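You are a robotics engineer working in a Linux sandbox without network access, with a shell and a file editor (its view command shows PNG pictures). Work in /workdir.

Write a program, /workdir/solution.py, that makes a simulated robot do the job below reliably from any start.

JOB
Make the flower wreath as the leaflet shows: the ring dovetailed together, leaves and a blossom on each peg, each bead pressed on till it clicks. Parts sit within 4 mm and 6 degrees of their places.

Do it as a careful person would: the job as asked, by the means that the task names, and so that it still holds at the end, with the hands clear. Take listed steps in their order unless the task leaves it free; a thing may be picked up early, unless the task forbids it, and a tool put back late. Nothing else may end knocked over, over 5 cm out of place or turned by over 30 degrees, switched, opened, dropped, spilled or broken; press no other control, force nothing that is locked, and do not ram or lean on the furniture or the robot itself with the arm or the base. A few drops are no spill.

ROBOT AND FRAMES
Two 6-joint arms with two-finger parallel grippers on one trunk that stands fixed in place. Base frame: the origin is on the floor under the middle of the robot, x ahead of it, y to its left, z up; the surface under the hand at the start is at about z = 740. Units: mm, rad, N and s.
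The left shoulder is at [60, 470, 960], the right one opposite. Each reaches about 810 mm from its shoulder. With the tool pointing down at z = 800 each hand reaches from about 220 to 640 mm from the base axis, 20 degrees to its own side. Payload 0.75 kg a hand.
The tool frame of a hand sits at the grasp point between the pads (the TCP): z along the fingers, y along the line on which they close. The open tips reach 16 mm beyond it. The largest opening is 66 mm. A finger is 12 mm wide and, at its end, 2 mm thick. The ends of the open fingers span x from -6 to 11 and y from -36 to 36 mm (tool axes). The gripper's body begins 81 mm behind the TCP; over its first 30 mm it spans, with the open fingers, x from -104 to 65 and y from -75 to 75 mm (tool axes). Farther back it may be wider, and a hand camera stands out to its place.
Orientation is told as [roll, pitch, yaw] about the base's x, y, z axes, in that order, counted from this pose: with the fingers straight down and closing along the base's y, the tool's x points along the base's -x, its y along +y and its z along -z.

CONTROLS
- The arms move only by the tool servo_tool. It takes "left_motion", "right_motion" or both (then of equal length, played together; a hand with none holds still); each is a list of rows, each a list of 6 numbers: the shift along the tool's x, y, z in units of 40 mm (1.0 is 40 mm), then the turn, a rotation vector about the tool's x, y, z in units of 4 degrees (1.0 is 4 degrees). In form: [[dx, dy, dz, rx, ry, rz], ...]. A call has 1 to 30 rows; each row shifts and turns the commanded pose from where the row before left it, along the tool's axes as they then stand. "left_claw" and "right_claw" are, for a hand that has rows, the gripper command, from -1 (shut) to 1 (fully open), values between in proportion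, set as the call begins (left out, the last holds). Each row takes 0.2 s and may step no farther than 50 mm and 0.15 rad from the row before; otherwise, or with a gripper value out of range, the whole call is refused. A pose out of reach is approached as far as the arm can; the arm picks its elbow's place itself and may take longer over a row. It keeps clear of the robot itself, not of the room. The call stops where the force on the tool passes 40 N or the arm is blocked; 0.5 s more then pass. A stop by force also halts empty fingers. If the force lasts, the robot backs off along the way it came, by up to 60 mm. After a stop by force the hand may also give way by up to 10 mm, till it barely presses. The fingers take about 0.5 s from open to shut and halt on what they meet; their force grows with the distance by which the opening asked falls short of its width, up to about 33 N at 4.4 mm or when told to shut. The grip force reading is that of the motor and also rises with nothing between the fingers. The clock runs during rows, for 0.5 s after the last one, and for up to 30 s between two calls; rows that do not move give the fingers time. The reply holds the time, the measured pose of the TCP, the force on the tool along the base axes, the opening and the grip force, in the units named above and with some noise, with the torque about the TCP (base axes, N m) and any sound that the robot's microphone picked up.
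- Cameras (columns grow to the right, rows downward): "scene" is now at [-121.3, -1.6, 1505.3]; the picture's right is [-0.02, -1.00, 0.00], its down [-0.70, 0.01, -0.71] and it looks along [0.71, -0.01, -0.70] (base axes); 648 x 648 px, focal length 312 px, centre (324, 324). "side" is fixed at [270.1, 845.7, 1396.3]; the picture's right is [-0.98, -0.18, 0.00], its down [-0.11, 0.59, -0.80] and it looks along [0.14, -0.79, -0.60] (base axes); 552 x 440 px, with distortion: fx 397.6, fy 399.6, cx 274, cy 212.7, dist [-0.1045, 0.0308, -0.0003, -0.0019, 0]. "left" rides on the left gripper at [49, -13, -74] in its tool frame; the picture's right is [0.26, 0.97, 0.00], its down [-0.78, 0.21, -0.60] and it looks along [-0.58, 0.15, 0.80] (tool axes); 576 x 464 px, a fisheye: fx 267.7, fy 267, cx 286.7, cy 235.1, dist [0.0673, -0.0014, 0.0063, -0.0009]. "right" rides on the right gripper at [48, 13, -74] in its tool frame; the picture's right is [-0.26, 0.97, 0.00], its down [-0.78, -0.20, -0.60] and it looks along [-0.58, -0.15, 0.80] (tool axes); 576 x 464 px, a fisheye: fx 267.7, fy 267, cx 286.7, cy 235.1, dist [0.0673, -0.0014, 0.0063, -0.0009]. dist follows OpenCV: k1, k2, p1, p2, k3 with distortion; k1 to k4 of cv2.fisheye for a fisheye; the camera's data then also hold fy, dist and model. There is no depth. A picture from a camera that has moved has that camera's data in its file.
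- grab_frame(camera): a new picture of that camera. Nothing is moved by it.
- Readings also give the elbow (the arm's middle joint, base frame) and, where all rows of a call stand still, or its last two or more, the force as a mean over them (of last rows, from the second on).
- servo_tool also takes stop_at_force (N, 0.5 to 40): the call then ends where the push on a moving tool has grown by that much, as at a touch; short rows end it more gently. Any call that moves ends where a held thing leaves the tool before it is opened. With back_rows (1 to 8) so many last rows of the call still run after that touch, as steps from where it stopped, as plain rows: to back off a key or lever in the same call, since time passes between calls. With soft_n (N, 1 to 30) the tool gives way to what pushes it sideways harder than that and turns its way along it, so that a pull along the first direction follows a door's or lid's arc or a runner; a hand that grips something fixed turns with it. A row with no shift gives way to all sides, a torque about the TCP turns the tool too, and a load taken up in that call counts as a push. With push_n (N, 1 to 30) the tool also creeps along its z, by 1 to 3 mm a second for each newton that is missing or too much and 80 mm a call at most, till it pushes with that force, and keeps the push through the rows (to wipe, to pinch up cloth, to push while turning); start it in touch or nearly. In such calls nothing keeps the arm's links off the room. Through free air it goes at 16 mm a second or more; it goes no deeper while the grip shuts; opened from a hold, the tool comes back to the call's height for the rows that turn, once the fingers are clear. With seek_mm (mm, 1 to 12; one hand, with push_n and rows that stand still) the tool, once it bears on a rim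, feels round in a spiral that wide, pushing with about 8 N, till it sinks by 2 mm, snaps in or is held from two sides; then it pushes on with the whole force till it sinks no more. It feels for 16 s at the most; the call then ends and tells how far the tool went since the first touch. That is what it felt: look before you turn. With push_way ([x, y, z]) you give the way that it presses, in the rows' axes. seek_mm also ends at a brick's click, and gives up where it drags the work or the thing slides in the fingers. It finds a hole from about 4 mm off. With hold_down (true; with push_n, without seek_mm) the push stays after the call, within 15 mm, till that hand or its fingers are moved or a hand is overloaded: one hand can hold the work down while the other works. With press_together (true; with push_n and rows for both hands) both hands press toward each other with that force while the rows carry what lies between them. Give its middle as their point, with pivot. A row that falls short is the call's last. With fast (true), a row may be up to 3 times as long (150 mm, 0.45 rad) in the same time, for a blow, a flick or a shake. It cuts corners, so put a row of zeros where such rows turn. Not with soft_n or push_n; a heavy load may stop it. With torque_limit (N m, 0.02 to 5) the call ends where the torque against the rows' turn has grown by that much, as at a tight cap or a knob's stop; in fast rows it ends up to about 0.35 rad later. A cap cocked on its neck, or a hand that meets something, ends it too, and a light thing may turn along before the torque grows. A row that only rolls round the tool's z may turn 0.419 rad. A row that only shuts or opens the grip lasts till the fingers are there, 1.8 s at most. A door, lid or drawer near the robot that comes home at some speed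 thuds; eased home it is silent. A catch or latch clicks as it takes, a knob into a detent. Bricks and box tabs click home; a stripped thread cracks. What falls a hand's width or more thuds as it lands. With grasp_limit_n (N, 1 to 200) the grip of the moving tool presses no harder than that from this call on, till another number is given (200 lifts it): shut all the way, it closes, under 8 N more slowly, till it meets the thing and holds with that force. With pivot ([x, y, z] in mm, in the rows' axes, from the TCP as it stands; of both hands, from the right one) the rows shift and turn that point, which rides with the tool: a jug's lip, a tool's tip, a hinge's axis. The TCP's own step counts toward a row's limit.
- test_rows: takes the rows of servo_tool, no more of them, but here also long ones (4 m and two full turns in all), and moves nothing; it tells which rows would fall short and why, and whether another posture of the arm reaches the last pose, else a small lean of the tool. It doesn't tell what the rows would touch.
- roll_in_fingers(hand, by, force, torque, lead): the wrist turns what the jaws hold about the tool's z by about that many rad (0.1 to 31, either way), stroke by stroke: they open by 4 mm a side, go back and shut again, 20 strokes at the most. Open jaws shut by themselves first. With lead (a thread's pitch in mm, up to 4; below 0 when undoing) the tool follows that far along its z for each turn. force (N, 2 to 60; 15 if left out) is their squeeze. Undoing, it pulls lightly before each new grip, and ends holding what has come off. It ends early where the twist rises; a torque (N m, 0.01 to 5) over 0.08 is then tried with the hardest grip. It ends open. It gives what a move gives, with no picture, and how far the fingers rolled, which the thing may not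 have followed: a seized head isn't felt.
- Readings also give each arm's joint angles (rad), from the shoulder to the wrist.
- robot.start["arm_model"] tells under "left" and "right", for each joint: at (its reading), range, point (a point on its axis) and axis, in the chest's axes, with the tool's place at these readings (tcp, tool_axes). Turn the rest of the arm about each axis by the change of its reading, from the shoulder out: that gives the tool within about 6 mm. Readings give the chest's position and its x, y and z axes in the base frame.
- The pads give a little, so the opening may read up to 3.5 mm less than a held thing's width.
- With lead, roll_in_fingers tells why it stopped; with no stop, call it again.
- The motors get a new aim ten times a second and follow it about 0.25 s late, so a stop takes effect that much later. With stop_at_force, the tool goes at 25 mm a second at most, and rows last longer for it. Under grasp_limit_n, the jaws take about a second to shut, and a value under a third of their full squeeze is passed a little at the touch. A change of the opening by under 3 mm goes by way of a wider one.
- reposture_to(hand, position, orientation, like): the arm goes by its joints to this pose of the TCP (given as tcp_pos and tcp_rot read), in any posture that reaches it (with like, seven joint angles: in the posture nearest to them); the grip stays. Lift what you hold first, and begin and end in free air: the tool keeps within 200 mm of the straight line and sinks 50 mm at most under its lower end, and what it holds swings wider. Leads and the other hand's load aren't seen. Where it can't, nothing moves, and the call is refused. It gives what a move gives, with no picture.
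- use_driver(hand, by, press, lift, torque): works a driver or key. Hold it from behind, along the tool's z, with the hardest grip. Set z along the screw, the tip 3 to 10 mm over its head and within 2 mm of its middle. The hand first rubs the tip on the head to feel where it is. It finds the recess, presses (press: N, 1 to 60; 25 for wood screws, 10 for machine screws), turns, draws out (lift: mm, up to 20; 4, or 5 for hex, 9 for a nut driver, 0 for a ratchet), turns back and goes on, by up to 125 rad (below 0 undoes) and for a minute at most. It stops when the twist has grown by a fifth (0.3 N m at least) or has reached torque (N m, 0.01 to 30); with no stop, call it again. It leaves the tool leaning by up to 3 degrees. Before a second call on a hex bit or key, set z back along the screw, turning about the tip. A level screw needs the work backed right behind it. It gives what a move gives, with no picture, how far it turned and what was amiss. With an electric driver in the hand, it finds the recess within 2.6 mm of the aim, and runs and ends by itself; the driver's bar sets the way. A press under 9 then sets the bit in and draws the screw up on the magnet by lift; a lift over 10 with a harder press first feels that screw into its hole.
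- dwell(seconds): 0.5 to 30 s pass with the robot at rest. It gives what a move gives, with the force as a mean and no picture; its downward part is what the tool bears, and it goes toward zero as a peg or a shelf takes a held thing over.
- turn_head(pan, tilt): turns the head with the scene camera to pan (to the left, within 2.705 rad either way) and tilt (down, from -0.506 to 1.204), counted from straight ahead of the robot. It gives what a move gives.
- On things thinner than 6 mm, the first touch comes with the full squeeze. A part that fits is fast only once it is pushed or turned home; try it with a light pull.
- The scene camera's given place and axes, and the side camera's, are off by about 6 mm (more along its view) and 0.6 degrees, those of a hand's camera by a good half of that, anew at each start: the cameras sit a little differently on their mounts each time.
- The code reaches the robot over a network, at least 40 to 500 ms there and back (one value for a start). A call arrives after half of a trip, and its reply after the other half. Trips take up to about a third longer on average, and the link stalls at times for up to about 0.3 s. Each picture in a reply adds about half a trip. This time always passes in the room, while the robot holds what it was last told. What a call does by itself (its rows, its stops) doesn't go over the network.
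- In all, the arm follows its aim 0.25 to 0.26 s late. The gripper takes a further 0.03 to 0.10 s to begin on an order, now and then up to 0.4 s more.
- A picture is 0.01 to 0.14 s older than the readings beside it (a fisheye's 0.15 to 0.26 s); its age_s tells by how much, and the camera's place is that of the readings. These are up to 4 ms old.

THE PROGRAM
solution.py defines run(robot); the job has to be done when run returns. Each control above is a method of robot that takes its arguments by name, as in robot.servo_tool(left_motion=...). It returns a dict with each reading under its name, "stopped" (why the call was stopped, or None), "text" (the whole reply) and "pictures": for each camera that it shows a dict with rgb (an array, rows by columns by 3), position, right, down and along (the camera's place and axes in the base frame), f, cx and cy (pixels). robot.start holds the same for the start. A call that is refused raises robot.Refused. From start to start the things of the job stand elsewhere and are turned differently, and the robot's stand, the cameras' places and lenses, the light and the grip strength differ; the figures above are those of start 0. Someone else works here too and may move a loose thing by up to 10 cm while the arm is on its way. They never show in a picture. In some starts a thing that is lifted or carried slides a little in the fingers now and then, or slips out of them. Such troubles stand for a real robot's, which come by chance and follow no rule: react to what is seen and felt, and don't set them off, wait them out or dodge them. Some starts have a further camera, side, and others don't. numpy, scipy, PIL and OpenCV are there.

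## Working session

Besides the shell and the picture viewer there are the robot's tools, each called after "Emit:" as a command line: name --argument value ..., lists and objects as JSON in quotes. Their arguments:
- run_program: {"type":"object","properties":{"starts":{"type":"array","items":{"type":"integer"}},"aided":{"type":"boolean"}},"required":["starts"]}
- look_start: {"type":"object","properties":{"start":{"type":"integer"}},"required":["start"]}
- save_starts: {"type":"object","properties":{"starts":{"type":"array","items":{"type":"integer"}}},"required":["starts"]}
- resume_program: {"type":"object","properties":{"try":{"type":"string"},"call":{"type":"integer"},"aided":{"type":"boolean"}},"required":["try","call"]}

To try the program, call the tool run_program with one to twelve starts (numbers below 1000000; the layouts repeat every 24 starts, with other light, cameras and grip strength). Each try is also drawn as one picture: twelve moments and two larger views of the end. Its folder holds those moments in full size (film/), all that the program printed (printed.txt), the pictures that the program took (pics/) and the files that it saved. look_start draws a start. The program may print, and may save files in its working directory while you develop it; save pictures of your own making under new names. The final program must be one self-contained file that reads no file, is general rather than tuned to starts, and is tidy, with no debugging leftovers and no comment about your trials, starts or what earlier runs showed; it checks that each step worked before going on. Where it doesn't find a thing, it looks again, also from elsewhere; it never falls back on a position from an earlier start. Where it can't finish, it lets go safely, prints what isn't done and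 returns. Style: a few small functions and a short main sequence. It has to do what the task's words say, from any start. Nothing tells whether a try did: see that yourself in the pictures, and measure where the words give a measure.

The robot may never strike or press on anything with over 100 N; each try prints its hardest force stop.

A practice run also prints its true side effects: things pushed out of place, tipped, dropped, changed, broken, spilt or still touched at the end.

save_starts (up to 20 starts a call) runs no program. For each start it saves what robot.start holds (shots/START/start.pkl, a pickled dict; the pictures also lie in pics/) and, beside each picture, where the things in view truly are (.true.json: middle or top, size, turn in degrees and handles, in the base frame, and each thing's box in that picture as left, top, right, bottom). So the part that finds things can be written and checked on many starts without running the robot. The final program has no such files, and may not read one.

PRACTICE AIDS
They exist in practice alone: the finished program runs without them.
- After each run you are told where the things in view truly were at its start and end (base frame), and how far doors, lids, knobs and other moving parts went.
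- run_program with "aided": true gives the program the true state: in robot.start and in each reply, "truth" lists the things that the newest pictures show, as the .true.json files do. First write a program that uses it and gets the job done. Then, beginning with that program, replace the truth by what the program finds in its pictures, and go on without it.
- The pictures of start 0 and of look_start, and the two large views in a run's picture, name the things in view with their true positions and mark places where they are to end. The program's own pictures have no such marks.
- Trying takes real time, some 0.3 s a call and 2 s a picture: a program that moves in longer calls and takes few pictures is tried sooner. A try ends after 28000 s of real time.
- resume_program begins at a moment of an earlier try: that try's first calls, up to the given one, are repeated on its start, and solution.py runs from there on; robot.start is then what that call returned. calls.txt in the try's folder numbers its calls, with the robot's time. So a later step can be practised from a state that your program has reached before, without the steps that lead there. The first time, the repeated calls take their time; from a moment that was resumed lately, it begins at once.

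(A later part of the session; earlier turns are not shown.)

```bash
cd /workdir && cat src/e_world.py
```

```text
# --------------------------------------------------------------------- where things are

class Belief:
    """One Kalman filter over the small errors of all that is estimated."""

    def __init__(self):
        self.P, self.nodes = np.zeros((0, 0)), []

    def add(self, node, covariance):
        node.span = np.arange(len(covariance)) + len(self.P)
        self.P = np.pad(self.P, (0, len(covariance)))
        self.nodes.append(node)
        self.loosen(node.span, covariance)

    def loosen(self, span, covariance):
        self.P[np.ix_(span, span)] += covariance

    def fade(self, span, kept, covariance):
        """Keeps a share of these errors and draws the remainder anew."""
        self.P[span] *= kept
        self.P[:, span] *= kept
        self.loosen(span, (1 - kept ** 2) * covariance)

    def rows(self, *terms):
        """The matrix that sums up (node, slopes) terms."""
        H = np.zeros((6, len(self.P)))
        for node, slopes in terms:
            H[:, node.span] += slopes
        return H

    def replace(self, span, H):
        """From now on these errors stand for H times the errors."""
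        self.P[span] = H @ self.P
        self.P[:, span] = self.P @ H.T

    def learn(self, H, weight, pull, noise=0):
        """Takes in a measurement of H times the errors, given in information form."""
        gain = self.P @ H.T @ inv(np.eye(6) + weight @ (H @ self.P @ H.T + noise))
        self.P -= gain @ weight @ (H @ self.P)
        self.P = (self.P + self.P.T) / 2
        for node in self.nodes:
            node.correct(gain[node.span] @ pull)


class Thing:
    """Something on the table. While an arm holds it, T counts from that arm's hand."""

    def __init__(self, kind, T):
        self.kind, self.T, self.solids, self.holder = kind, T, SHAPES[kind], None
        self.detours, self.failures, self.nudges = 0, 0, 0
        self.clicked, self.inspected, self.misfits = False, False, []
        self.size = norm(self.solids[0].outline, axis=1).max()

    def correct(self, change):
        self.T = stepped(self.T, change)

    @property
    def pose(self):
        return self.holder.hand() @ self.T if self.holder else self.T

    @property
    def at(self):
        return self.pose[:3, 3]

    @property
    def doubtful(self):
        """What looks like a bead but can never be grasped may be none."""
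        return self.kind == "bead" and self.failures > 3 and not self.clicked

    @property
    def stubborn(self):
        """After a few tries a part is left as it sits on its peg."""
        return self.nudges > 3


NUDGE, SHOVE = spread(1.5, 0.7, 1, 1.5), spread(10, 4, 7, 20)
FLAT = np.array([1, 1, 0.01, 0.01, 0.01, 1])
JOINT_PLAY = np.array([0.6, 1.3, 1e3, 1e3, 1e3, 0.05])


def reach_of(covariance):
    return 2.5 * np.sqrt(covariance[0, 0] + covariance[1, 1])


class World:
    """The things on the table, and the cameras that keep track of them.

    wreath holds the parts that sit in their places, by kind and number round the ring.
    """

    def __init__(self, robot):
        self.robot, self.belief = robot, Belief()
        self.head = Head(robot, self.belief)
        self.arms = [Arm(robot, self.belief, side) for side in ("left", "right")]
        self.boards, self.parts, self.fixtures = [], [], []
        self.middle, self.wreath, self.lost = np.zeros(2), {}, set()

    def of_kind(self, kind):
        return [thing for thing in self.boards + self.parts + self.fixtures if thing.kind == kind]

    def ground(self, points, parts=()):
        """The height of table, mat, tray or one of these parts under the points."""
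        heights = [TABLE + (board.solids[0].beside(apply(inv(board.T), points)) < 5) * board.solids[0].high
                   for board in self.boards]
        heights += [(solid.beside(apply(inv(part.T), points)) < 0) * (part.at[2] + solid.high)
                    for part in parts for solid in part.solids if type(solid) is Plate]
        return np.max(heights, axis=0)

    def seen_from(self, camera, thing):
        """How the errors shift the thing against the camera."""
        terms = [] if thing.holder else [(camera, -adjoint(inv(thing.T) @ camera.eye()) @ camera.slopes())]
        return self.belief.rows((thing, np.eye(6)), *terms)

    def enter(self, kind, T, camera):
        """Adds a thing that the camera shows about at T."""
        thing = Thing(kind, T)
        (self.parts if kind in SETS else self.boards).append(thing)
        self.belief.add(thing, spread(60, 10, 8, 30))
        sight = unit(apply(inv(T), camera.eye()[:3, 3]))
        blur = spread(2, 2, 90, 4)
        blur[:3, :3] += np.outer(sight, sight) * (25 if kind in SETS else 1e4)
        self.belief.learn(self.seen_from(camera, thing), inv(blur), np.zeros(6))
        return thing

    def level(self, thing, z, doubt=0.3):
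        """The thing is known to lie flat at this height."""
        weight = inv(spread(1e4, doubt, doubt / 2, 1e4))
        self.belief.learn(self.belief.rows((thing, np.eye(6))), weight, weight @ step_to(thing.T, flat(thing.T, z)))

    def shake(self, things, covariance):
        """The things may have moved as one body, about the first of them."""
        slopes = np.vstack([adjoint(inv(thing.T) @ things[0].T) for thing in things])
        self.belief.loosen(np.concatenate([thing.span for thing in things]), slopes @ covariance @ slopes.T)

    def attach(self, thing, arm):
        self.belief.replace(thing.span, self.seen_from(arm, thing))
        thing.T, thing.holder, arm.held = inv(arm.hand()) @ thing.T, arm, thing
        self.shake([thing], spread(1.5, 1, 3, 3))

    def detach(self, arm):
        thing = arm.held
        thing.T, thing.holder, arm.held = thing.pose, None, None
        thing.inspected, thing.misfits = False, []
        self.inherit(thing, arm)

    def inherit(self, thing, camera):
        """The thing's pose was known against the camera alone, so it takes on the camera's errors."""
        slopes = adjoint(inv(thing.T) @ camera.eye()) @ camera.slopes()
        self.belief.replace(thing.span, self.belief.rows((thing, np.eye(6)), (camera, slopes)))

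    def anchor(self, arm):
        """The first look of a hand's camera: at its own fingers, the felt's colour and the boards."""
        view, hand = arm.view(), arm.hand()
        if not arm.find_fingers(view):
            return False
        view.T = arm.eye()
        arm.hide_hand(view)
        view.cast = self.felt_colour(view)
        turns = radians(grid([-14] * 3, [14] * 3, 2).reshape(-1, 3))
        errors = hand @ np.array([pose(turn=-turn) for turn in turns]) @ inv(hand)
        scores = sum(view.contrast(board.solids[0], errors @ board.T) for board in self.boards)
        arm.learn_hand(np.r_[0, 0, 0, turns[scores.argmax()]], spread(14, 14, 1.5, 1.5))
        if sum(self.measure(board, arm, view, NUDGE / 100) for board in 2 * self.boards) < 3:
            self.belief.loosen(arm.span, arm.DOUBT)
            return False
        self.belief.loosen(arm.span, 0.01 * arm.DOUBT)
        view.cast = arm.cast = self.felt_colour(view)
        self.study(arm, view)
        return True

    def look(self, arm, *wanted):
        """Takes a picture with the hand and gives the things that it shows. The wanted are sought harder."""
        view = arm.view()
        arm.hide_hand(view)
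        return self.study(arm, view, wanted)

    def expect(self, arm, thing):
        seen = self.look(arm, thing)
        if thing not in seen:
            self.miss(thing)
        return seen

    def miss(self, thing):
        self.lost.add(thing)
        raise Trouble(f"the {thing.kind} does not show where it was")

    def ring(self):
        return {k: thing for (kind, k), thing in self.wreath.items() if LAYERS[kind] == 0}

    def joints(self):
        """The pairs of dovetailed segments."""
        ring = self.ring()
        return [(ring[k], ring[(k + 1) % 6]) for k in ring if (k + 1) % 6 in ring]

    def stack(self, k):
        """Segment number k and the parts that sit on it, from below."""
        return [thing for (_, j), thing in self.wreath.items() if j == k]

    def loose(self):
        return [thing for thing in self.parts if thing not in self.wreath.values()]

    def lacking(self):
        """The kinds of which too few are known."""
        return {kind for kind in SETS if sum(not thing.doubtful for thing in self.of_kind(kind)) < SETS[kind]}

    def jolt(self):
        """A touch may have shifted the wreath, each of its parts, and what the hands hold."""
        if self.wreath:
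            self.shake(list(self.wreath.values()), spread(0.8, 0, 0, 0.4))
        self.flex(0.3)
        for thing in self.wreath.values():
            if LAYERS[thing.kind]:
                self.shake([thing], spread(0.07, 0.02, 0.02, 0.3 if thing.kind == "leaf" else 1))
        for arm in self.arms:
            if arm.held:
                self.shake([arm.held], spread(0.2, 0.3, 1.5, 0.3))

    def flex(self, doubt, still=None):
        """Each segment but the still one may have moved by that many mm, as far as its joints let it."""
        for k, segment in self.ring().items():
            if segment is not still:
                self.shake(self.stack(k), spread(doubt, 0.02, 0.02, doubt))
        for pair in self.joints():
            self.link(self.arms[0], *pair)

    def at_seam(self, arm, segment, following):
        """How the errors shift each of two segments against the camera, where they meet."""
        seam = segment.pose @ raised(round_ring(pi / 6), BOARD.high)
        return [adjoint(inv(seam) @ part.pose) @ self.seen_from(arm, part) for part in (segment, following)]

    def link(self, arm, segment, following):
        """Two dovetailed segments lie within the joint's play of each other."""
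        off = step_to(segment.pose @ round_ring(pi / 6 + 0.7 / RING), following.pose @ round_ring(-pi / 6))
        before, after = self.at_seam(arm, segment, following)
        weight = np.diag(3 / JOINT_PLAY ** 2)
        self.belief.learn(after - before, weight, weight @ (off.clip(-JOINT_PLAY, JOINT_PLAY) - off))

    def drag(self, arm, near, far):
        """The held segment hangs in the near end of the open ring and takes it along. The far end stays."""
        pair = (near, arm.held) if apply(inv(near.T), arm.held.at)[1] > 0 else (arm.held, near)
        self.flex(0.5 + norm((apply(pair[0].pose, joint(1)) - apply(pair[1].pose, joint(-1)))[:, :2]), far)
        self.link(arm, *pair)

    def unsettle(self, thing, covariance):
        """The thing has moved. If it is a part of the wreath, then the rest of that most likely has too."""
        if thing in self.wreath.values():
            self.flex(np.sqrt(len(self.ring()) * covariance[0, 0]))
            covariance = (NUDGE * FLAT / 10 + covariance * (0, 0, 0.3, 0.3, 0.3, 1)) * (LAYERS[thing.kind] > 0)
        self.shake([thing], covariance)

    def join(self, thing, k):
        """The thing sits in place number k now. On a peg, it shows where that is."""
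        self.wreath[thing.kind, k] = thing
        if thing.kind in SYMMETRY:
            peg, weight = inv(thing.T) @ self.ring()[k].T, np.diag([4.0, 4, 0, 0, 0, 0])
            H = self.belief.rows((thing, np.eye(6)), (self.ring()[k], -adjoint(peg)))
            self.belief.learn(H, weight, weight[:, :3] @ peg[:3, 3])

    def study(self, arm, view, wanted=()):
        """Measures the things in a picture, the nearest first, and seeks lacking ones. Gives those found."""
        view.T = arm.eye()
        self.hide_leaflet(view)
        eye, seen = view.T[:3, 3], set()
        things = sorted(self.parts + self.boards, key=lambda thing: (thing in self.boards, norm(thing.at - eye)))
        things = [thing for thing in things if thing in wanted or unit(eye - thing.at)[2] > 0.4]
        beads = {thing for thing in wanted if thing.kind == "bead" and not thing.holder}
        for thing in things + things:
            if thing not in seen | beads and self.measure(thing, arm, view):
                seen.add(thing)
        built = [thing for thing in things if thing in self.wreath.values() and thing.kind != "bead"]
        for thing in (*wanted, *built[:3]):
            if thing not in seen | beads and (thing in wanted or seen.isdisjoint(built)):
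                seen |= {thing} if self.measure(thing, arm, view, SHOVE) else set()
        for pair in self.joints() if seen & set(built) else ():
            self.measure_seam(*pair, arm, view)
        seen |= {bead for bead in beads if self.measure_bead(bead, arm, view)}
        self.lost -= seen
        return seen | (set() if arm.held else self.discover(arm, view))

    def hide_leaflet(self, view):
        for leaflet in self.of_kind("leaflet"):
            cv2.fillPoly(view.blind, [np.int32(view.pixels(at_height(leaflet.solids[0].rim * 0.86, 0), leaflet.T))], 1)

    def covers(self, thing):
        """The solids that may hide the thing, with their poses."""
        at = thing.at
        return [(solid, other.pose) for other in self.parts
                if other is not thing and norm(other.at - at) < thing.size + other.size + (90 if other.holder else 30)
                for solid in other.solids]

    def guesses(self, thing, view, reach):
        """Poses from which to seek a thing that may be this far from its estimate."""
        T, twins = thing.pose, [other.at for other in self.of_kind(thing.kind) if other is not thing]
        found, joined = [], sum(thing in pair for pair in self.joints())
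        if reach > 7 and view.shown_share(thing.solids[0], T) > 0.5:
            places = search(view, thing.kind, T[:2, 3] - reach, T[:2, 3] + reach, T[2, 3], 2)
            found = [place for score, place in places if score > 0.2 and all(norm(at - place[:3, 3]) > 12 for at in twins)]
        if reach > 7 and thing.holder:
            found += [thing.holder.hand() @ pose((0, 0, slide), (0, swing, 0)) @ thing.T
                      for slide in (0, 4) for swing in np.arange(-0.6, 0.7, 0.12)]
        if joined or thing.kind == "bead":
            middle = (-RING * bool(joined), 0, 0)
            found = [pose(apply(place, middle) - apply(T, middle)) @ T for place in found]
        if joined == 1:
            found += [T @ round_ring(angle) for angle in (-0.1, -0.05, 0.05, 0.1)]
        return [None] + found

    def fit(self, thing, view, doubt, slack):
        """The thing's best match in the picture. A part of the wreath counts as moved only on clear evidence."""
        T, covers, in_ring = thing.pose, self.covers(thing), thing in self.ring().values()
        free = FLAT if in_ring else 1
        guesses = self.guesses(thing, view, reach_of(doubt + slack))
        fit = best_fit(view, thing.solids, T, doubt + (NUDGE + slack) * free, covers, guesses, slack.any() and not in_ring)
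        if thing in self.wreath.values():
            still = Fit(view, thing.solids, T, doubt + NUDGE * free / 20, covers)
            return fit if fit.merit > max(40, 1.1 * still.merit + 10) else still
        return fit

    def measure(self, thing, arm, view, slack=0 * NUDGE):
        """Fits the thing to the picture and learns from that. slack is how far it may have moved."""
        view.T, T = arm.eye(), thing.pose
        shown = view.shown_share(thing.solids[0], T)
        if shown < 0.15:
            return False
        H = self.seen_from(arm, thing)
        doubt = H @ self.belief.P @ H.T
        reach = reach_of(doubt + slack)
        twin = min((norm(other.at - T[:3, 3]) for other in self.of_kind(thing.kind) if other is not thing), default=1e3)
        if reach > 7 and not slack.any() and (shown < 0.5 or twin < 1.3 * reach):
            return False
        fit = self.fit(thing, view, doubt, slack)
        lenient = thing.kind in ("mat", "tray", "bead") or slack.any() and norm(fit.step[:3]) < 3
        if fit.hits < 18 or fit.share < (0.47 if lenient else 0.68 if reach > 7 else 0.6):
            return False
        noise = spread(1.5, 3, 0.7, 0.4) if thing in self.boards else spread(0.15, 0.25, 0.4, 0.15)
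        sight = apply(inv(T), view.T[:3, 3])
        if thing.kind == "bead":
            noise = spread(0.3, 0.3, 60, 60) + np.pad(np.outer(sight, sight) / 25, (0, 3))
        elif thing in self.parts:
            noise *= max(1, norm(sight) / 130) ** 4
        if fit.step @ fit.weight @ solve(np.eye(6) + (doubt + noise) @ fit.weight, fit.step) > 30:
            if thing in self.wreath.values() and fit.merit < 40:
                return False
            self.unsettle(thing, NUDGE + slack)
        self.belief.learn(H, fit.weight, fit.pull, noise)
        return True

    def measure_seam(self, segment, following, arm, view):
        """The ring's outline is alike all round, so its seams have to tell how it is turned."""
        view.T = arm.eye()
        slide = find_seam(view, segment.T, [(solid, segment.T) for solid in segment.solids] + self.covers(segment))
        if slide is not None:
            H = sum(self.at_seam(arm, segment, following)) / 2
            if slide ** 2 > 9 * (H[1] @ self.belief.P @ H[1] + 0.3):
                turn = step_to(np.eye(4), round_ring(0.01 / RING)) * 100 * slide
                self.shake(list(self.wreath.values()), np.outer(turn, turn))
            weight = np.diag([0, 5.0, 0, 0, 0, 0])
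            self.belief.learn(H, weight, weight[1] * slide)

    def measure_bead(self, bead, arm, view):
        """Finds a loose bead afresh, and which way up it lies. What it rests on gives its height."""
        view.T, at = arm.eye(), bead.at
        eye, twins = view.T[:3, 3], [other.at for other in self.of_kind("bead") if other is not bead]
        places = [T[:3, 3] for score, T in search(view, "bead", at[:2] - 30, at[:2] + 30, at[2], 3) if score > 0.4
                  and all(norm(twin - T[:3, 3]) > min(10, norm(at - T[:3, 3])) for twin in twins)]
        if not places:
            return False
        at = min(places, key=lambda place: norm(place - at))
        if unit(eye - at)[2] > 0.8 and norm(eye - at) < 175 and view.shown_share(BEAD, pose(at)) == 1:
            bead.misfits.append(bead_misfits(view, at) + 0.11 * (tilt_of(BEAD_LIES) > 0))
        lie = BEAD_LIES[np.mean(bead.misfits, 0).argmin() if bead.misfits else 0]
        fit = Fit(view, [BEAD], pose(at) @ lie, spread(4, 4, 1, 1), self.covers(bead), pose(at) @ lie)
        if fit.hits < 16:
            return False
        at, flats = fit.T[:3, 3], [part for part in self.parts if not part.holder]
        for _ in range(2):
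            height = self.ground(at[None], flats)[0] + bead_height(tilt_of(lie))
            at = eye + (at - eye) * (height - eye[2]) / (at - eye)[2]
        bead.T = pose(at) @ lie
        self.belief.fade(bead.span, 0, spread(0.5, 0.5, 1, 1))
        self.inherit(bead, arm)
        return True

    def sightings(self, view, low, high):
        """Gives, the clearest first, the kind and the pose of what may be a lacking part in the picture."""
        layers = {LAYERS[kind] for kind in self.lacking()}
        found = [(score, kind, T) for kind in SETS if LAYERS[kind] in layers
                 for score, T in search(view, kind, low, high, RESTING[kind], SETS[kind] + 2)]
        for score, kind, T in sorted(found, key=lambda one: -one[0]):
            if score > (0.36, 0.45, 0.45, 0.55)[LAYERS[kind]] and kind in self.lacking() and self.is_new(kind, T, view):
                yield kind, T

    def is_new(self, kind, T, view):
        """Whether no known part of that shape lies on the line of sight to T."""
        eye, gap = view.T[:3, 3], 0.65 * np.ptp(SHAPES[kind][0].outline, axis=0).min()
        return all(norm(np.cross(other.at - eye, unit(T[:3, 3] - eye))) > gap
                   for other in self.parts if LAYERS[other.kind] == LAYERS[kind])

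    def discover(self, arm, view):
        """Enters the lacking parts whose outlines the picture shows beyond doubt. Gives them."""
        view.T, new = arm.eye(), set()
        eye = view.T[:3, 3]
        for kind, T in self.sightings(view, *np.clip([eye[:2] - 250, eye[:2] + 250], *PARTS_AREA)):
            if unit(eye - T[:3, 3])[2] > 0.6 and view.shown_share(SHAPES[kind][0], T) > 0.7:
                prior = spread(3, 3, 1, 1) if kind == "bead" else spread(8, 10, 8, 8)
                fit = best_fit(view, SHAPES[kind], T, prior, self.covers(Thing(kind, T)), [None, T], thorough=True)
                if fit.share > (0.45 if kind == "bead" else 0.72) and fit.hits > 20 and self.is_new(kind, fit.T, view):
                    thing = self.enter(kind, fit.T, arm)
                    (self.measure_bead if kind == "bead" else self.measure)(thing, arm, view)
                    new.add(thing)
        return new

    def survey(self, pan, tilt):
        """Finds the mat, the trays and the leaflet with the head camera. Tells whether it did."""
        self.robot.turn_head(pan=pan, tilt=tilt)
        view = self.head.view()
        table = view.pixels(at_height(grid((300, -700), (680, 700), 8)[:, np.r_[:12, -12:0]], TABLE))
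        view.cast = np.median(chroma(sample(view.rgb, table)), (0, 1)) - HUES["table"]
        score, mat = search(view, "mat", *BOARDS_AREA, TABLE, 1)[0]
        if score < 0.3:
            return False
        self.level(self.enter("mat", mat, self.head), TABLE)
        for side in (1, -1):
            beside = mat[:2, 3] + (0, 330 * side)
            tray = search(view, "tray", beside - 80, beside + 80, TABLE, 1)[0][1]
            self.level(self.enter("tray", tray, self.head), TABLE)
        view.cast = self.head.cast = self.felt_colour(view)
        back = mat[:2, 3] + (240, 0)
        foot = search(view, "foot", back - (40, 150), back + (60, 150), TABLE, 1)[0][1]
        self.fixtures.append(Thing("leaflet", foot @ pose((-20, 0, 0), (0, -pi / 3, 0)) @ pose((150, 0, 0))))
        return True

    def mark_stands(self):
        """Adds to the trays the stands, on which the felt parts lie level, and the row of stands for the beads."""
        shelved = [thing for thing in self.parts if thing.kind in SYMMETRY and abs(thing.at[2] - RESTING[thing.kind]) < 4]
        for thing in shelved:
            self.level(thing, RESTING[thing.kind])
        for tray in self.of_kind("tray"):
            places = [apply(inv(tray.T), thing.at)[:2] for thing in shelved]
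            places += [(x, 124) for x in range(-120, 121, 60) if tray.at[1] > self.boards[0].at[1]]
            tray.solids = SHAPES["tray"] + [Plate(disc(7, at), 10, 24) for at in places if abs(at[1]) < 150]

    def felt_colour(self, view):
        points = at_height(grid((-100, -90), (100, 90), 6), 10).reshape(-1, 3)
        pixels = np.vstack([view.pixels(points, tray.T) for tray in self.of_kind("tray")])
        colours = chroma(sample(view.rgb, pixels[view.shows(pixels)]))
        return np.median(colours[norm(colours - np.median(colours, 0), axis=1) < 0.12], 0)
```

```bash
cd /workdir && cat src/f_plan.py src/h_main.py
```

```text
# ----------------------------------------------------------------------------- planning

# Where a part can be held: a frame whose x runs from finger to finger, the width there, and a penalty.
HOLDS = {
    "bow": [(raised(round_ring(radians(angle)), 3), 42, abs(angle) / 30) for angle in (-12, 12, -22, 22)],
    "segment": [(raised(round_ring(radians(angle)), 3), 42, abs(angle) / 30) for angle in (0, -11, 11, -22, 22)]
               + [(pose((0, 0, 16), k * pi / 4 * UP), 6, 20) for k in range(4)],
    "leaf": [(about("z", pi / 2), 20.4, 0)] + [(pose((x, 0, 0), pi / 2 * UP), 44.5, 0.7) for x in (-27, 27)],
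    "bead": [(pose((0, 0, -2.5), (k + 4) * pi / 8 * UP), 16, 0) for k in range(8)],
    **{hue: [(spin @ pose((2.5, 0, -1.3)), 50, 0) for spin in spins(hue)]
            + [(spin @ pose((5.9, 0, -1.3), pi / 2 * UP), 54, 8) for spin in spins(hue)] for hue in BLOSSOM_ORDER},
}
LEANS = {**{lean: 4 * (lean - 0.15) ** 2 for lean in radians([-42, -32, -22, -11, 0, 11, 21, 30, 37])},
         radians(-46): 10, radians(43): 8}
ROLLS = (0, -0.1, 0.1, -0.22, 0.22, -0.4, 0.4)
FINGER_GAP = 4.5
DETOUR = 9.0
Move = collections.namedtuple("Move", "cost arm thing grasp width goal")


def tipped(thing, T):
    return thing.kind == "bead" and tilt_of(T) > 0.8


def grasps(thing, T, ground, roll=0.0):
    """All grasps of a thing that lies at T: the hand's poses in its frame, the widths and the penalties.

    The hand leans about the line between the fingers, and rolls so that one of them is the higher.
    """
    frame, holds, found = np.eye(4), HOLDS[thing.kind], []
    if tipped(thing, T):
        frame, holds = about("y", -tilt_of(T)), holds[:1] + [(hold, width, 25) for hold, width, _ in holds[1:]]
    for (hold, width, penalty), side, lean in itertools.product(holds, (-1, 1), LEANS):
        slant, skew = np.sin(lean), abs(roll) * width / 2
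        corner = max(hold[2, 3] - 2.5 * abs(slant), min(0, ground - T[2, 3]) + 0.5 + 2 * skew)
        tips = pose((-4 * slant * (thing.kind in SYMMETRY), 0, corner + 5 * abs(slant) - skew - hold[2, 3]), (roll, 0, 0))
        penalty += np.inf if roll and corner > thing.solids[0].high - 1.3 else LEANS[lean] + 30 * abs(roll)
        found.append((frame @ hold @ about("z", side * pi / 2) @ tips @ about("y", lean) @ DOWN, width, penalty))
    return [np.array(column) for column in zip(*found)]


def hand_points(width):
    """Points on all that the fingers sweep as they shut on this width, and round the gripper's body."""
    finger = np.array([(x, y, -back) for back in (0, 4, 9, 15, 22, 30, 40, 55, 70)
                       for x in np.linspace(-5 - back / 3, 5 + back / 4, 4)
                       for y in (back / 10, FINGER_GAP + 1.7 + 0.45 * back)])
    body = [(x, y, z) for x, z, half in ((-112, -112, 30), (-90, -114, 30), (-35, -90, 80), (25, -90, 80),
                                         (60, -72, 30), (75, -86, 30)) for y in np.arange(-half, half + 1, 10)]
    return np.vstack(both_fingers(finger, width) + [body])


def clearance(world, points, things):
    """For each row of points, how near it comes to the table or one of the things. Height counts more."""
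    room = 3 * (points[..., 2] - TABLE).min(1)
    low, high = points.min(1), points.max(1)
    for thing in things:
        near = norm(np.clip(thing.at, low, high) - thing.at, axis=1) < thing.size + 15
        if near.any():
            local = apply(inv(thing.T), points[near])
            for solid in thing.solids:
                distance = np.maximum(solid.beside(local), 3 * (local[..., 2] - solid.high))
                room[near] = np.minimum(room[near], distance.min(1))
    return room


def effort(world, arm, thing, hands, widths, among=True):
    """What it costs to hold the thing with each of these hand poses; infinite where that cannot be done."""
    shape, hands = hands.shape[:-2], hands.reshape(-1, 4, 4)
    cost, widths = arm.strain(hands), np.broadcast_to(widths, shape).ravel()
    others = [other for other in world.boards + world.fixtures + world.parts if other is not thing]
    for width in set(widths[np.isfinite(cost)]) if among else ():
        alike = np.flatnonzero(np.isfinite(cost) & (widths == width))
        for some in np.array_split(alike, 1 + len(alike) // 1000):
            room = clearance(world, apply(hands[some], hand_points(width)), others)
            cost[some] += np.where(room > -1, 4 * np.exp(-room.clip(-1) / 1.2), np.inf)
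    return cost.reshape(shape)


def blindness(world, thing, goals, hands):
    """For each goal and grasp of a segment, how badly the camera would show the joints to be made."""
    costs = np.zeros((len(goals), len(hands)))
    ring = [segment.at for segment in world.ring().values() if thing.solids[0] is BOARD and segment is not thing]
    ahead = {way: apply(inv(hands), joint(way))[..., 0].mean(1) for way in (-1, 1)}
    for cost, goal in zip(costs, goals if ring else ()):
        ways = [way for way in (-1, 1) if norm(ring - (goal @ round_ring(way * pi / 3))[:3, 3], axis=1).min() < 12]
        if len(ways) == 1:
            cost += np.interp(ahead[ways[0]], (-30, -5, 5, 35, 52, 62), (14, 7, 0, 0.5, 4.5, 14))
        elif ways:
            cost += np.interp(np.maximum(*ahead.values()), (10, 28, 40, 52, 62), (8, 0, 0.5, 2.5, 14))
    return costs


def put_effort(world, arm, thing, turned, hands, widths, among):
    """What it costs to put the thing down, for each goal, each of its like turns and each grasp."""
    return (1.5 * effort(world, arm, thing, raised(turned, 2)[:, :, None] @ hands, widths, among)
            + blindness(world, thing, turned[:, 0], hands)[:, None])


def like_turns(thing, goals):
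    """For each goal the poses that are as good."""
    places = np.array([pose(goal[:3, 3]) for goal in goals])[:, None]
    return places @ spins(thing.kind) @ inv(places) @ np.array(goals)[:, None]


def direct_moves(world, thing, goals, among=True):
    """For each goal the cheapest way to carry the thing there in one grasp.

    With among the hand keeps clear of what lies about the goals now. Each failure varies the choice.
    """
    leaves = [leaf for leaf in world.of_kind("leaf") if leaf.at[2] < thing.at[2] - 2]
    ground = world.ground(thing.at[None], leaves)[0]
    hands, (widths, *_), penalties = map(np.array, zip(*(grasps(thing, thing.T, ground, roll) for roll in ROLLS)))
    penalties += min(thing.failures, 3) * np.random.default_rng(thing.failures).uniform(-1, 1, len(widths))
    picks = [penalties + effort(world, arm, thing, thing.T @ hands, widths) for arm in world.arms]
    turned = like_turns(thing, goals)
    costs = np.full((len(goals), 2, turned.shape[1], len(widths)), np.inf)
    for side, (arm, pick) in enumerate(zip(world.arms, np.min(picks, axis=1))):
        good = np.isfinite(pick)
        if good.any():
            costs[:, side][..., good] = pick[good] + put_effort(world, arm, thing, turned, hands[0, good], widths[good], among)
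    best = [np.unravel_index(cost.argmin(), cost.shape) for cost in costs]
    return [Move(cost.min(), world.arms[side], thing, hands[picks[side][:, k].argmin(), k], widths[k], goal[spin])
            for cost, goal, (side, spin, k) in zip(costs, turned, best)]


def free_spots(world, thing, for_long=False):
    """Level poses on the mat or a tray with room round the thing; for_long, clear of the ring's place too."""
    places = at_height(grid((326, -400), (660, 600), 22).reshape(-1, 2), TABLE)
    places[:, 2] = world.ground(places) - thing.solids[0].low
    yaws = np.arange(0, 2 * pi / len(spins(thing.kind)) - 0.01, pi / 6)
    spots = np.array([pose(at, yaw * UP) for at in places for yaw in yaws])
    rim = thing.solids[0].rim[::5]
    points = apply(spots, at_height(np.vstack([disc(24), rim + 12 * unit(rim), rim / 2]), thing.solids[0].low))
    step = world.ground(points) - points[..., 2]
    others = [other for other in world.boards + world.fixtures + world.parts if other is not thing]
    good = (step[:, :16].min(1) > -1) & (step.max(1) < 1) & (points[:, 0, 2] > TABLE + 1)
    if for_long:
        good &= abs(norm(points[..., :2] - world.middle, axis=-1) - RING).min(1) > 38
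    return spots[good][clearance(world, points[good] + 5 * UP, others) > 6]


def move_aside(world, thing, goals, for_long=False):
    """The cheapest move to a free spot from which the thing can go on to one of the goals."""
    spots = free_spots(world, thing, for_long)
    if tipped(thing, thing.T):
        return turn_bead(world, thing, spots)
    hands, widths, penalties = grasps(thing, np.eye(4), thing.solids[0].low)
    ends = {arm: penalties + put_effort(world, arm, thing, like_turns(thing, goals), hands, widths, not for_long).min((0, 1))
            for arm in world.arms}
    for among in (False, True):
        onward = [(ends[arm] + effort(world, arm, thing, spots[:, None] @ hands, widths, among)).min(1) for arm in ends]
        moves = direct_moves(world, thing, spots, among)
        order = np.argsort(np.min(onward, axis=0).clip(0, 3 * DETOUR) + [move.cost / 2 for move in moves])
        spots = spots[order[:24]]
    return moves[order[0]]


def turn_bead(world, bead, spots):
    """The move that brings a tipped bead as near to upright as one grasp allows."""
    spots = spots[::1 + len(spots) // 40]
    moves = [move for tilt in (0.1, 0.3, 0.5, pi / 2, 2) if tilt < tilt_of(bead.T) + 0.3
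             for move in direct_moves(world, bead, raised(spots, bead_height(tilt) - bead_height(0)) @ about("y", tilt))]
    return min(moves, key=lambda move: move.cost + 15 * tilt_of(move.goal))


def direct_costs(world, things, goals):
    """A table of what it costs to bring each thing to each goal; a detour is the dearest way."""
    return np.reshape([min(move.cost, DETOUR) for thing in things for move in direct_moves(world, thing, goals, False)],
                      (-1, len(goals)))


def choose(world, things, goals, blockers):
    """The one of these like things that should go to the first goal, when the others go to the other goals."""
    costs = direct_costs(world, things, goals)
    costs[:, 0] += [norm(thing.at[:2] - world.middle) / 200 + thing.failures ** 2 - 6 * (thing in blockers) - 1000
                    for thing in things]
    return things[linear_sum_assignment(costs.T)[1][0]]


def nearest_spot(world, arm):
    """A free spot for what the arm holds, which it reaches with little effort."""
    thing = arm.held
    lie = about("y", tilt_of(thing.pose) * tipped(thing, thing.pose))
    spots = like_turns(thing, free_spots(world, thing) @ lie).reshape(-1, 4, 4)
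    costs = arm.strain(spots @ inv(thing.T)) + norm(spots[:, :3, 3] - thing.at, axis=1) / 100
    some = np.argsort(costs)[:100]
    return spots[some[np.argmin(costs[some] + effort(world, arm, thing, raised(spots[some], 2) @ inv(thing.T), arm.opening))]]


def plan_ring(world):
    """The bow's pose that leaves the least awkward work, and the number of the place to fill last."""
    mat = world.of_kind("mat")[0]
    world.middle = apply(mat.T, (-40, np.clip(-mat.at[1], -8, 8), 0))[:2]
    places = [pose((*world.middle, MAT), radians(10 * k) * UP) @ pose((RING, 0, 0)) for k in range(36)]
    total = np.zeros(36)
    for kind in SETS:
        costs = direct_costs(world, world.of_kind(kind), [place @ SEATS[kind] for place in places])
        for turn in range(36):
            table = costs[:, (turn + 6 * np.array(PLACES[kind])) % 36]
            total[turn] += table[linear_sum_assignment(table)].sum()
    bow = places[total.argmin()]
    hands, _, penalties = grasps(Thing("segment", pose()), pose(), 0)
    return bow, min(PLACES["segment"], key=lambda k: (
        penalties + world.arms[0].strain(bow @ round_ring(k * pi / 3) @ hands)).min())


def gap_in(ring, k):
    """The pose that the neighbours ask of segment number k."""
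    poses = [ring[(k + way) % 6].T @ round_ring(-way * pi / 3) for way in (-1, 1) if (k + way) % 6 in ring]
    return flat(stepped(poses[0], step_to(poses[0], poses[-1]) / 2), MAT)


def seat_of(ring, kind, k):
    """The pose that the ring asks of the part of this kind at place number k."""
    return gap_in(ring, k) if LAYERS[kind] == 0 else flat(ring[k].T, MAT) @ SEATS[kind]


def misfit(thing, seat):
    """How far the thing lies beside the seat and above it, and how far it is turned from it."""
    off, period = inv(seat) @ thing.pose, 2 * pi / len(spins(thing.kind))
    return norm(off[:2, 3]), off[2, 3], abs((yaw_of(off) + period / 2) % period - period / 2)


def sits(thing, seat):
    """Whether the thing rests in this place, and a bead only once it has clicked."""
    beside, above, twist = misfit(thing, seat)
    if thing.kind == "bead":
        return thing.clicked and beside < 30
    level = tilt_of(thing.pose) < 0.09 and (LAYERS[thing.kind] or abs(thing.pose[2, 1]) < 0.045)
    return beside < 3.5 and abs(above) < 2.9 and twist < 0.08 and level


def in_place(world, thing, k):
    """Whether the thing sits where it belongs at place number k. The bow alone just lies level on the ring's line."""
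    ring = world.ring()
    if LAYERS[thing.kind]:
        return sits(thing, seat_of(ring, thing.kind, k))
    beside = [j % 6 for j in (k - 1, k + 1) if j % 6 in ring]
    if thing.kind == "bow" and not beside:
        return sits(thing, flat(thing.T, MAT)) and norm(apply(thing.T, (-RING, 0, 0))[:2] - world.middle) < 20
    joined = [sits(thing, gap_in({j: ring[j]}, k)) for j in beside]
    return any(joined) and (k in ring or all(joined))


def in_the_way(world, kind, goal, things):
    """Those of the things that lie on this place or where the fingers need room."""
    solid = SHAPES[kind][0]
    points = apply(flat(goal, MAT), at_height(np.vstack([solid.widened(10), solid.rim, solid.rim / 2]), 2))[None]
    return [thing for thing in things if clearance(world, points, [thing])[0] < 7]
# ------------------------------------------------------------------------------ the job

def leads(world, last):
    """Gives places to look for lacking parts: the last known, what the head sees, then all over the table."""
    yield from last
    make_way(world, None)
    view = world.head.view()
    world.hide_leaflet(view)
    yield from (T[:3, 3] for _, T in world.sightings(view, *PARTS_AREA))
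    sweep = at_height(grid((-150, -400), (210, 680), 180) + world.boards[0].at[:2], TABLE)
    yield from sweep.transpose(1, 0, 2).reshape(-1, 3)[::-1]


def gather(world, kinds, last=()):
    """Looks about until no part of these kinds is lacking, or all places are tried."""
    places = enumerate(leads(world, last))
    while world.lacking() & set(kinds) and (place := next(places, None)):
        turn, at = place
        world.look(inspect(world, at, 110, -np.sign(at[1]) * (0.5, 2.2, -1)[turn % 3]))


def find_again(world, thing):
    """Seeks a thing that did not show where it was thought to be."""
    at = np.r_[thing.at[:2], TABLE]
    if thing in world.wreath.values():
        if any(thing in world.look(inspect(world, at, 100, heading), thing) for heading in (0, 1.5, -1.5)):
            return
        if len(world.ring()) == 6 and LAYERS[thing.kind] == 0 or thing.clicked:
            return
        strike_off(world, thing)
    world.parts.remove(thing)
    gather(world, [thing.kind], [at] * 3)
    for found in world.of_kind(thing.kind):
        found.failures += thing.failures * (norm(found.at - thing.at) < 15)


def strike_off(world, thing):
    """The thing, and what sits on it, no longer counts as a part of the wreath."""
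    for (kind, k), part in list(world.wreath.items())[::-1]:
        if thing in world.stack(k) and LAYERS[kind] >= LAYERS[thing.kind]:
            del world.wreath[kind, k]


def recover(world):
    """Gets the hands free and clear after a mishap, and finds what has gone astray."""
    for arm in world.arms:
        if arm.held and arm.opening < 1.4:
            world.lost.add(arm.held)
            world.detach(arm)
        if arm.held and arm.held.clicked:
            let_go(world, arm, arm.held.pose)
        if not arm.parked:
            travel(world, arm, arm.hand())
            arm.reposture(arm.joints_for(raised(arm.hand(), 15)))
        if arm.held:
            set_down(world, arm, nearest_spot(world, arm))
    while world.lost:
        find_again(world, world.lost.pop())


def attempt(action, world, *arguments):
    """Tells whether the action went through. After a mishap it makes ready for another try."""
    for turn in range(5):
        try:
            recover(world) if turn else action(world, *arguments)
            return turn == 0
        except Trouble as trouble:
            print(f"Mishap: {trouble}.")
    return False


def check_wreath(world):
    """Has a fresh look at parts that seem to have left their places, and strikes off those that have."""
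    for (kind, k), thing in list(world.wreath.items())[::-1]:
        locked = kind == "bead" or LAYERS[kind] == 0 and len(world.ring()) == 6
        if thing in world.stack(k) and not (locked or thing.stubborn or in_place(world, thing, k)):
            world.unsettle(thing, NUDGE)
            world.expect(inspect(world, thing.at, 70), thing)
            if not in_place(world, thing, k):
                strike_off(world, thing)


def review(world):
    """Looks the whole wreath over from two sides."""
    for side in (1, -1):
        world.jolt()
        world.look(inspect(world, apply(world.ring()[0].T, (-RING, 0, 0)) + (0, 60 * side, 0), 90, -side * pi / 2, world.arms[0]))
    check_wreath(world)


def straighten(world, thing, k):
    """Turns and lowers a part that is on its peg, but awry. Lifting it off might take the segment along."""
    thing.nudges += 1
    twist = misfit(thing, seat_of(world.ring(), thing.kind, k))[2]
    handle(world, direct_moves(world, thing, [thing.T])[0], settle, k, lift=5 * (thing.kind == "leaf" and twist > 0.3))


def open_places(world, kind, bow):
    """About where the parts of this kind that are still loose will go, by number."""
    bow = world.wreath["bow", 0].T if ("bow", 0) in world.wreath else bow
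    return {k: bow @ round_ring(k * pi / 3) @ SEATS[kind] for k in PLACES[kind] if (kind, k) not in world.wreath}


def advance(world, kind, k, bow):
    """Does the next thing toward getting a part of this kind into place number k."""
    ring, things = world.ring(), [thing for thing in world.loose() if thing.kind == kind]
    for thing in things:
        on_peg = LAYERS[kind] > 0 and misfit(thing, ring[k].T)[0] < 3.5
        if in_place(world, thing, k) or on_peg and thing.stubborn:
            world.join(thing, k)
            return check_wreath(world)
        if on_peg and not tipped(thing, thing.T):
            return straighten(world, thing, k)
    if all(thing.doubtful for thing in things):
        gather(world, [kind])
        for thing in things:
            thing.failures -= 2 * (kind in world.lacking())
        return
    goal = seat_of(ring, kind, k) if k or {1, 5} & set(ring) else bow
    blockers = in_the_way(world, kind, goal, world.loose())
    thing = choose(world, things, [goal] + [T for j, T in open_places(world, kind, bow).items() if j != k], blockers)
    first = next((other for other in blockers if other is not thing), thing)
    if first.kind == "bead" and not first.misfits and not first.inspected:
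        first.inspected = True
        return world.expect(inspect(world, first.at, 50), first)
    if first is not thing:
        goals = list(open_places(world, first.kind, bow).values()) or [goal]
        return lay_down(world, move_aside(world, first, goals, for_long=True))
    move = direct_moves(world, thing, [goal])[0]
    if tipped(thing, thing.T) or move.cost > DETOUR * (1 + thing.detours):
        thing.detours += not tipped(thing, thing.T)
        return lay_down(world, move_aside(world, thing, [goal]))
    if goal is bow:
        return lay_down(world, move)
    if len(ring) == 5 and k not in ring:
        world.flex(1.5)
        world.look(inspect(world, goal[:3, 3], 60, yaw_of(goal), move.arm), ring[(k - 1) % 6], ring[(k + 1) % 6])
    if LAYERS[kind] == 0:
        return handle(world, move, dovetail, k)
    return handle(world, move, thread, k, SEATS[kind] @ inv(goal) @ move.goal)


def steps_left(world, last=5):
    """The places that are still empty, in the leaflet's order. The ring is closed at number last."""
    steps = [("bow", 0)] + [("segment", k) for k in (*range(1, last), *range(5, last - 1, -1))]
    steps += [(kind, k) for layer in (["leaf"] * 5, BLOSSOM_ORDER, ["bead"] * 5) for k, kind in enumerate(layer, 1)]
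    return [step for step in steps if step not in world.wreath]


def look_round(world):
    """Finds the boards with the head and the parts with the hands."""
    if not world.fixtures:
        make_way(world, None)
        if not any(world.survey(pan, tilt) for pan, tilt in ((0.1, 0.5), (0.1, 0.8), (-0.2, 0.65))):
            raise Trouble("the head does not see the mat")
    for arm in world.arms[::-1]:
        get_bearings(world, arm)
    gather(world, SETS)
    world.mark_stands()


def build(world):
    """Works through the leaflet's steps until a last look finds all in place, or a step will not go."""
    bow, last = plan_ring(world)
    tries = collections.Counter()
    while (steps := steps_left(world, last)) and tries[steps[0]] < 20:
        tries[steps[0]] += 1
        attempt(advance, world, *steps[0], bow)
        if not steps_left(world):
            attempt(review, world)


def report(world):
    awry = [(kind, k) for (kind, k), thing in world.wreath.items() if not in_place(world, thing, k)]
    for kind, k in steps_left(world) + awry:
        print(f"Not done: the {kind} at place {k}, counted round the ring from the bow.")


def run(robot):
    world = World(robot)
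    if any(attempt(look_round, world) for _ in range(3)):
        build(world)
    attempt(recover, world)
    attempt(make_way, world, None)
    report(world)
```

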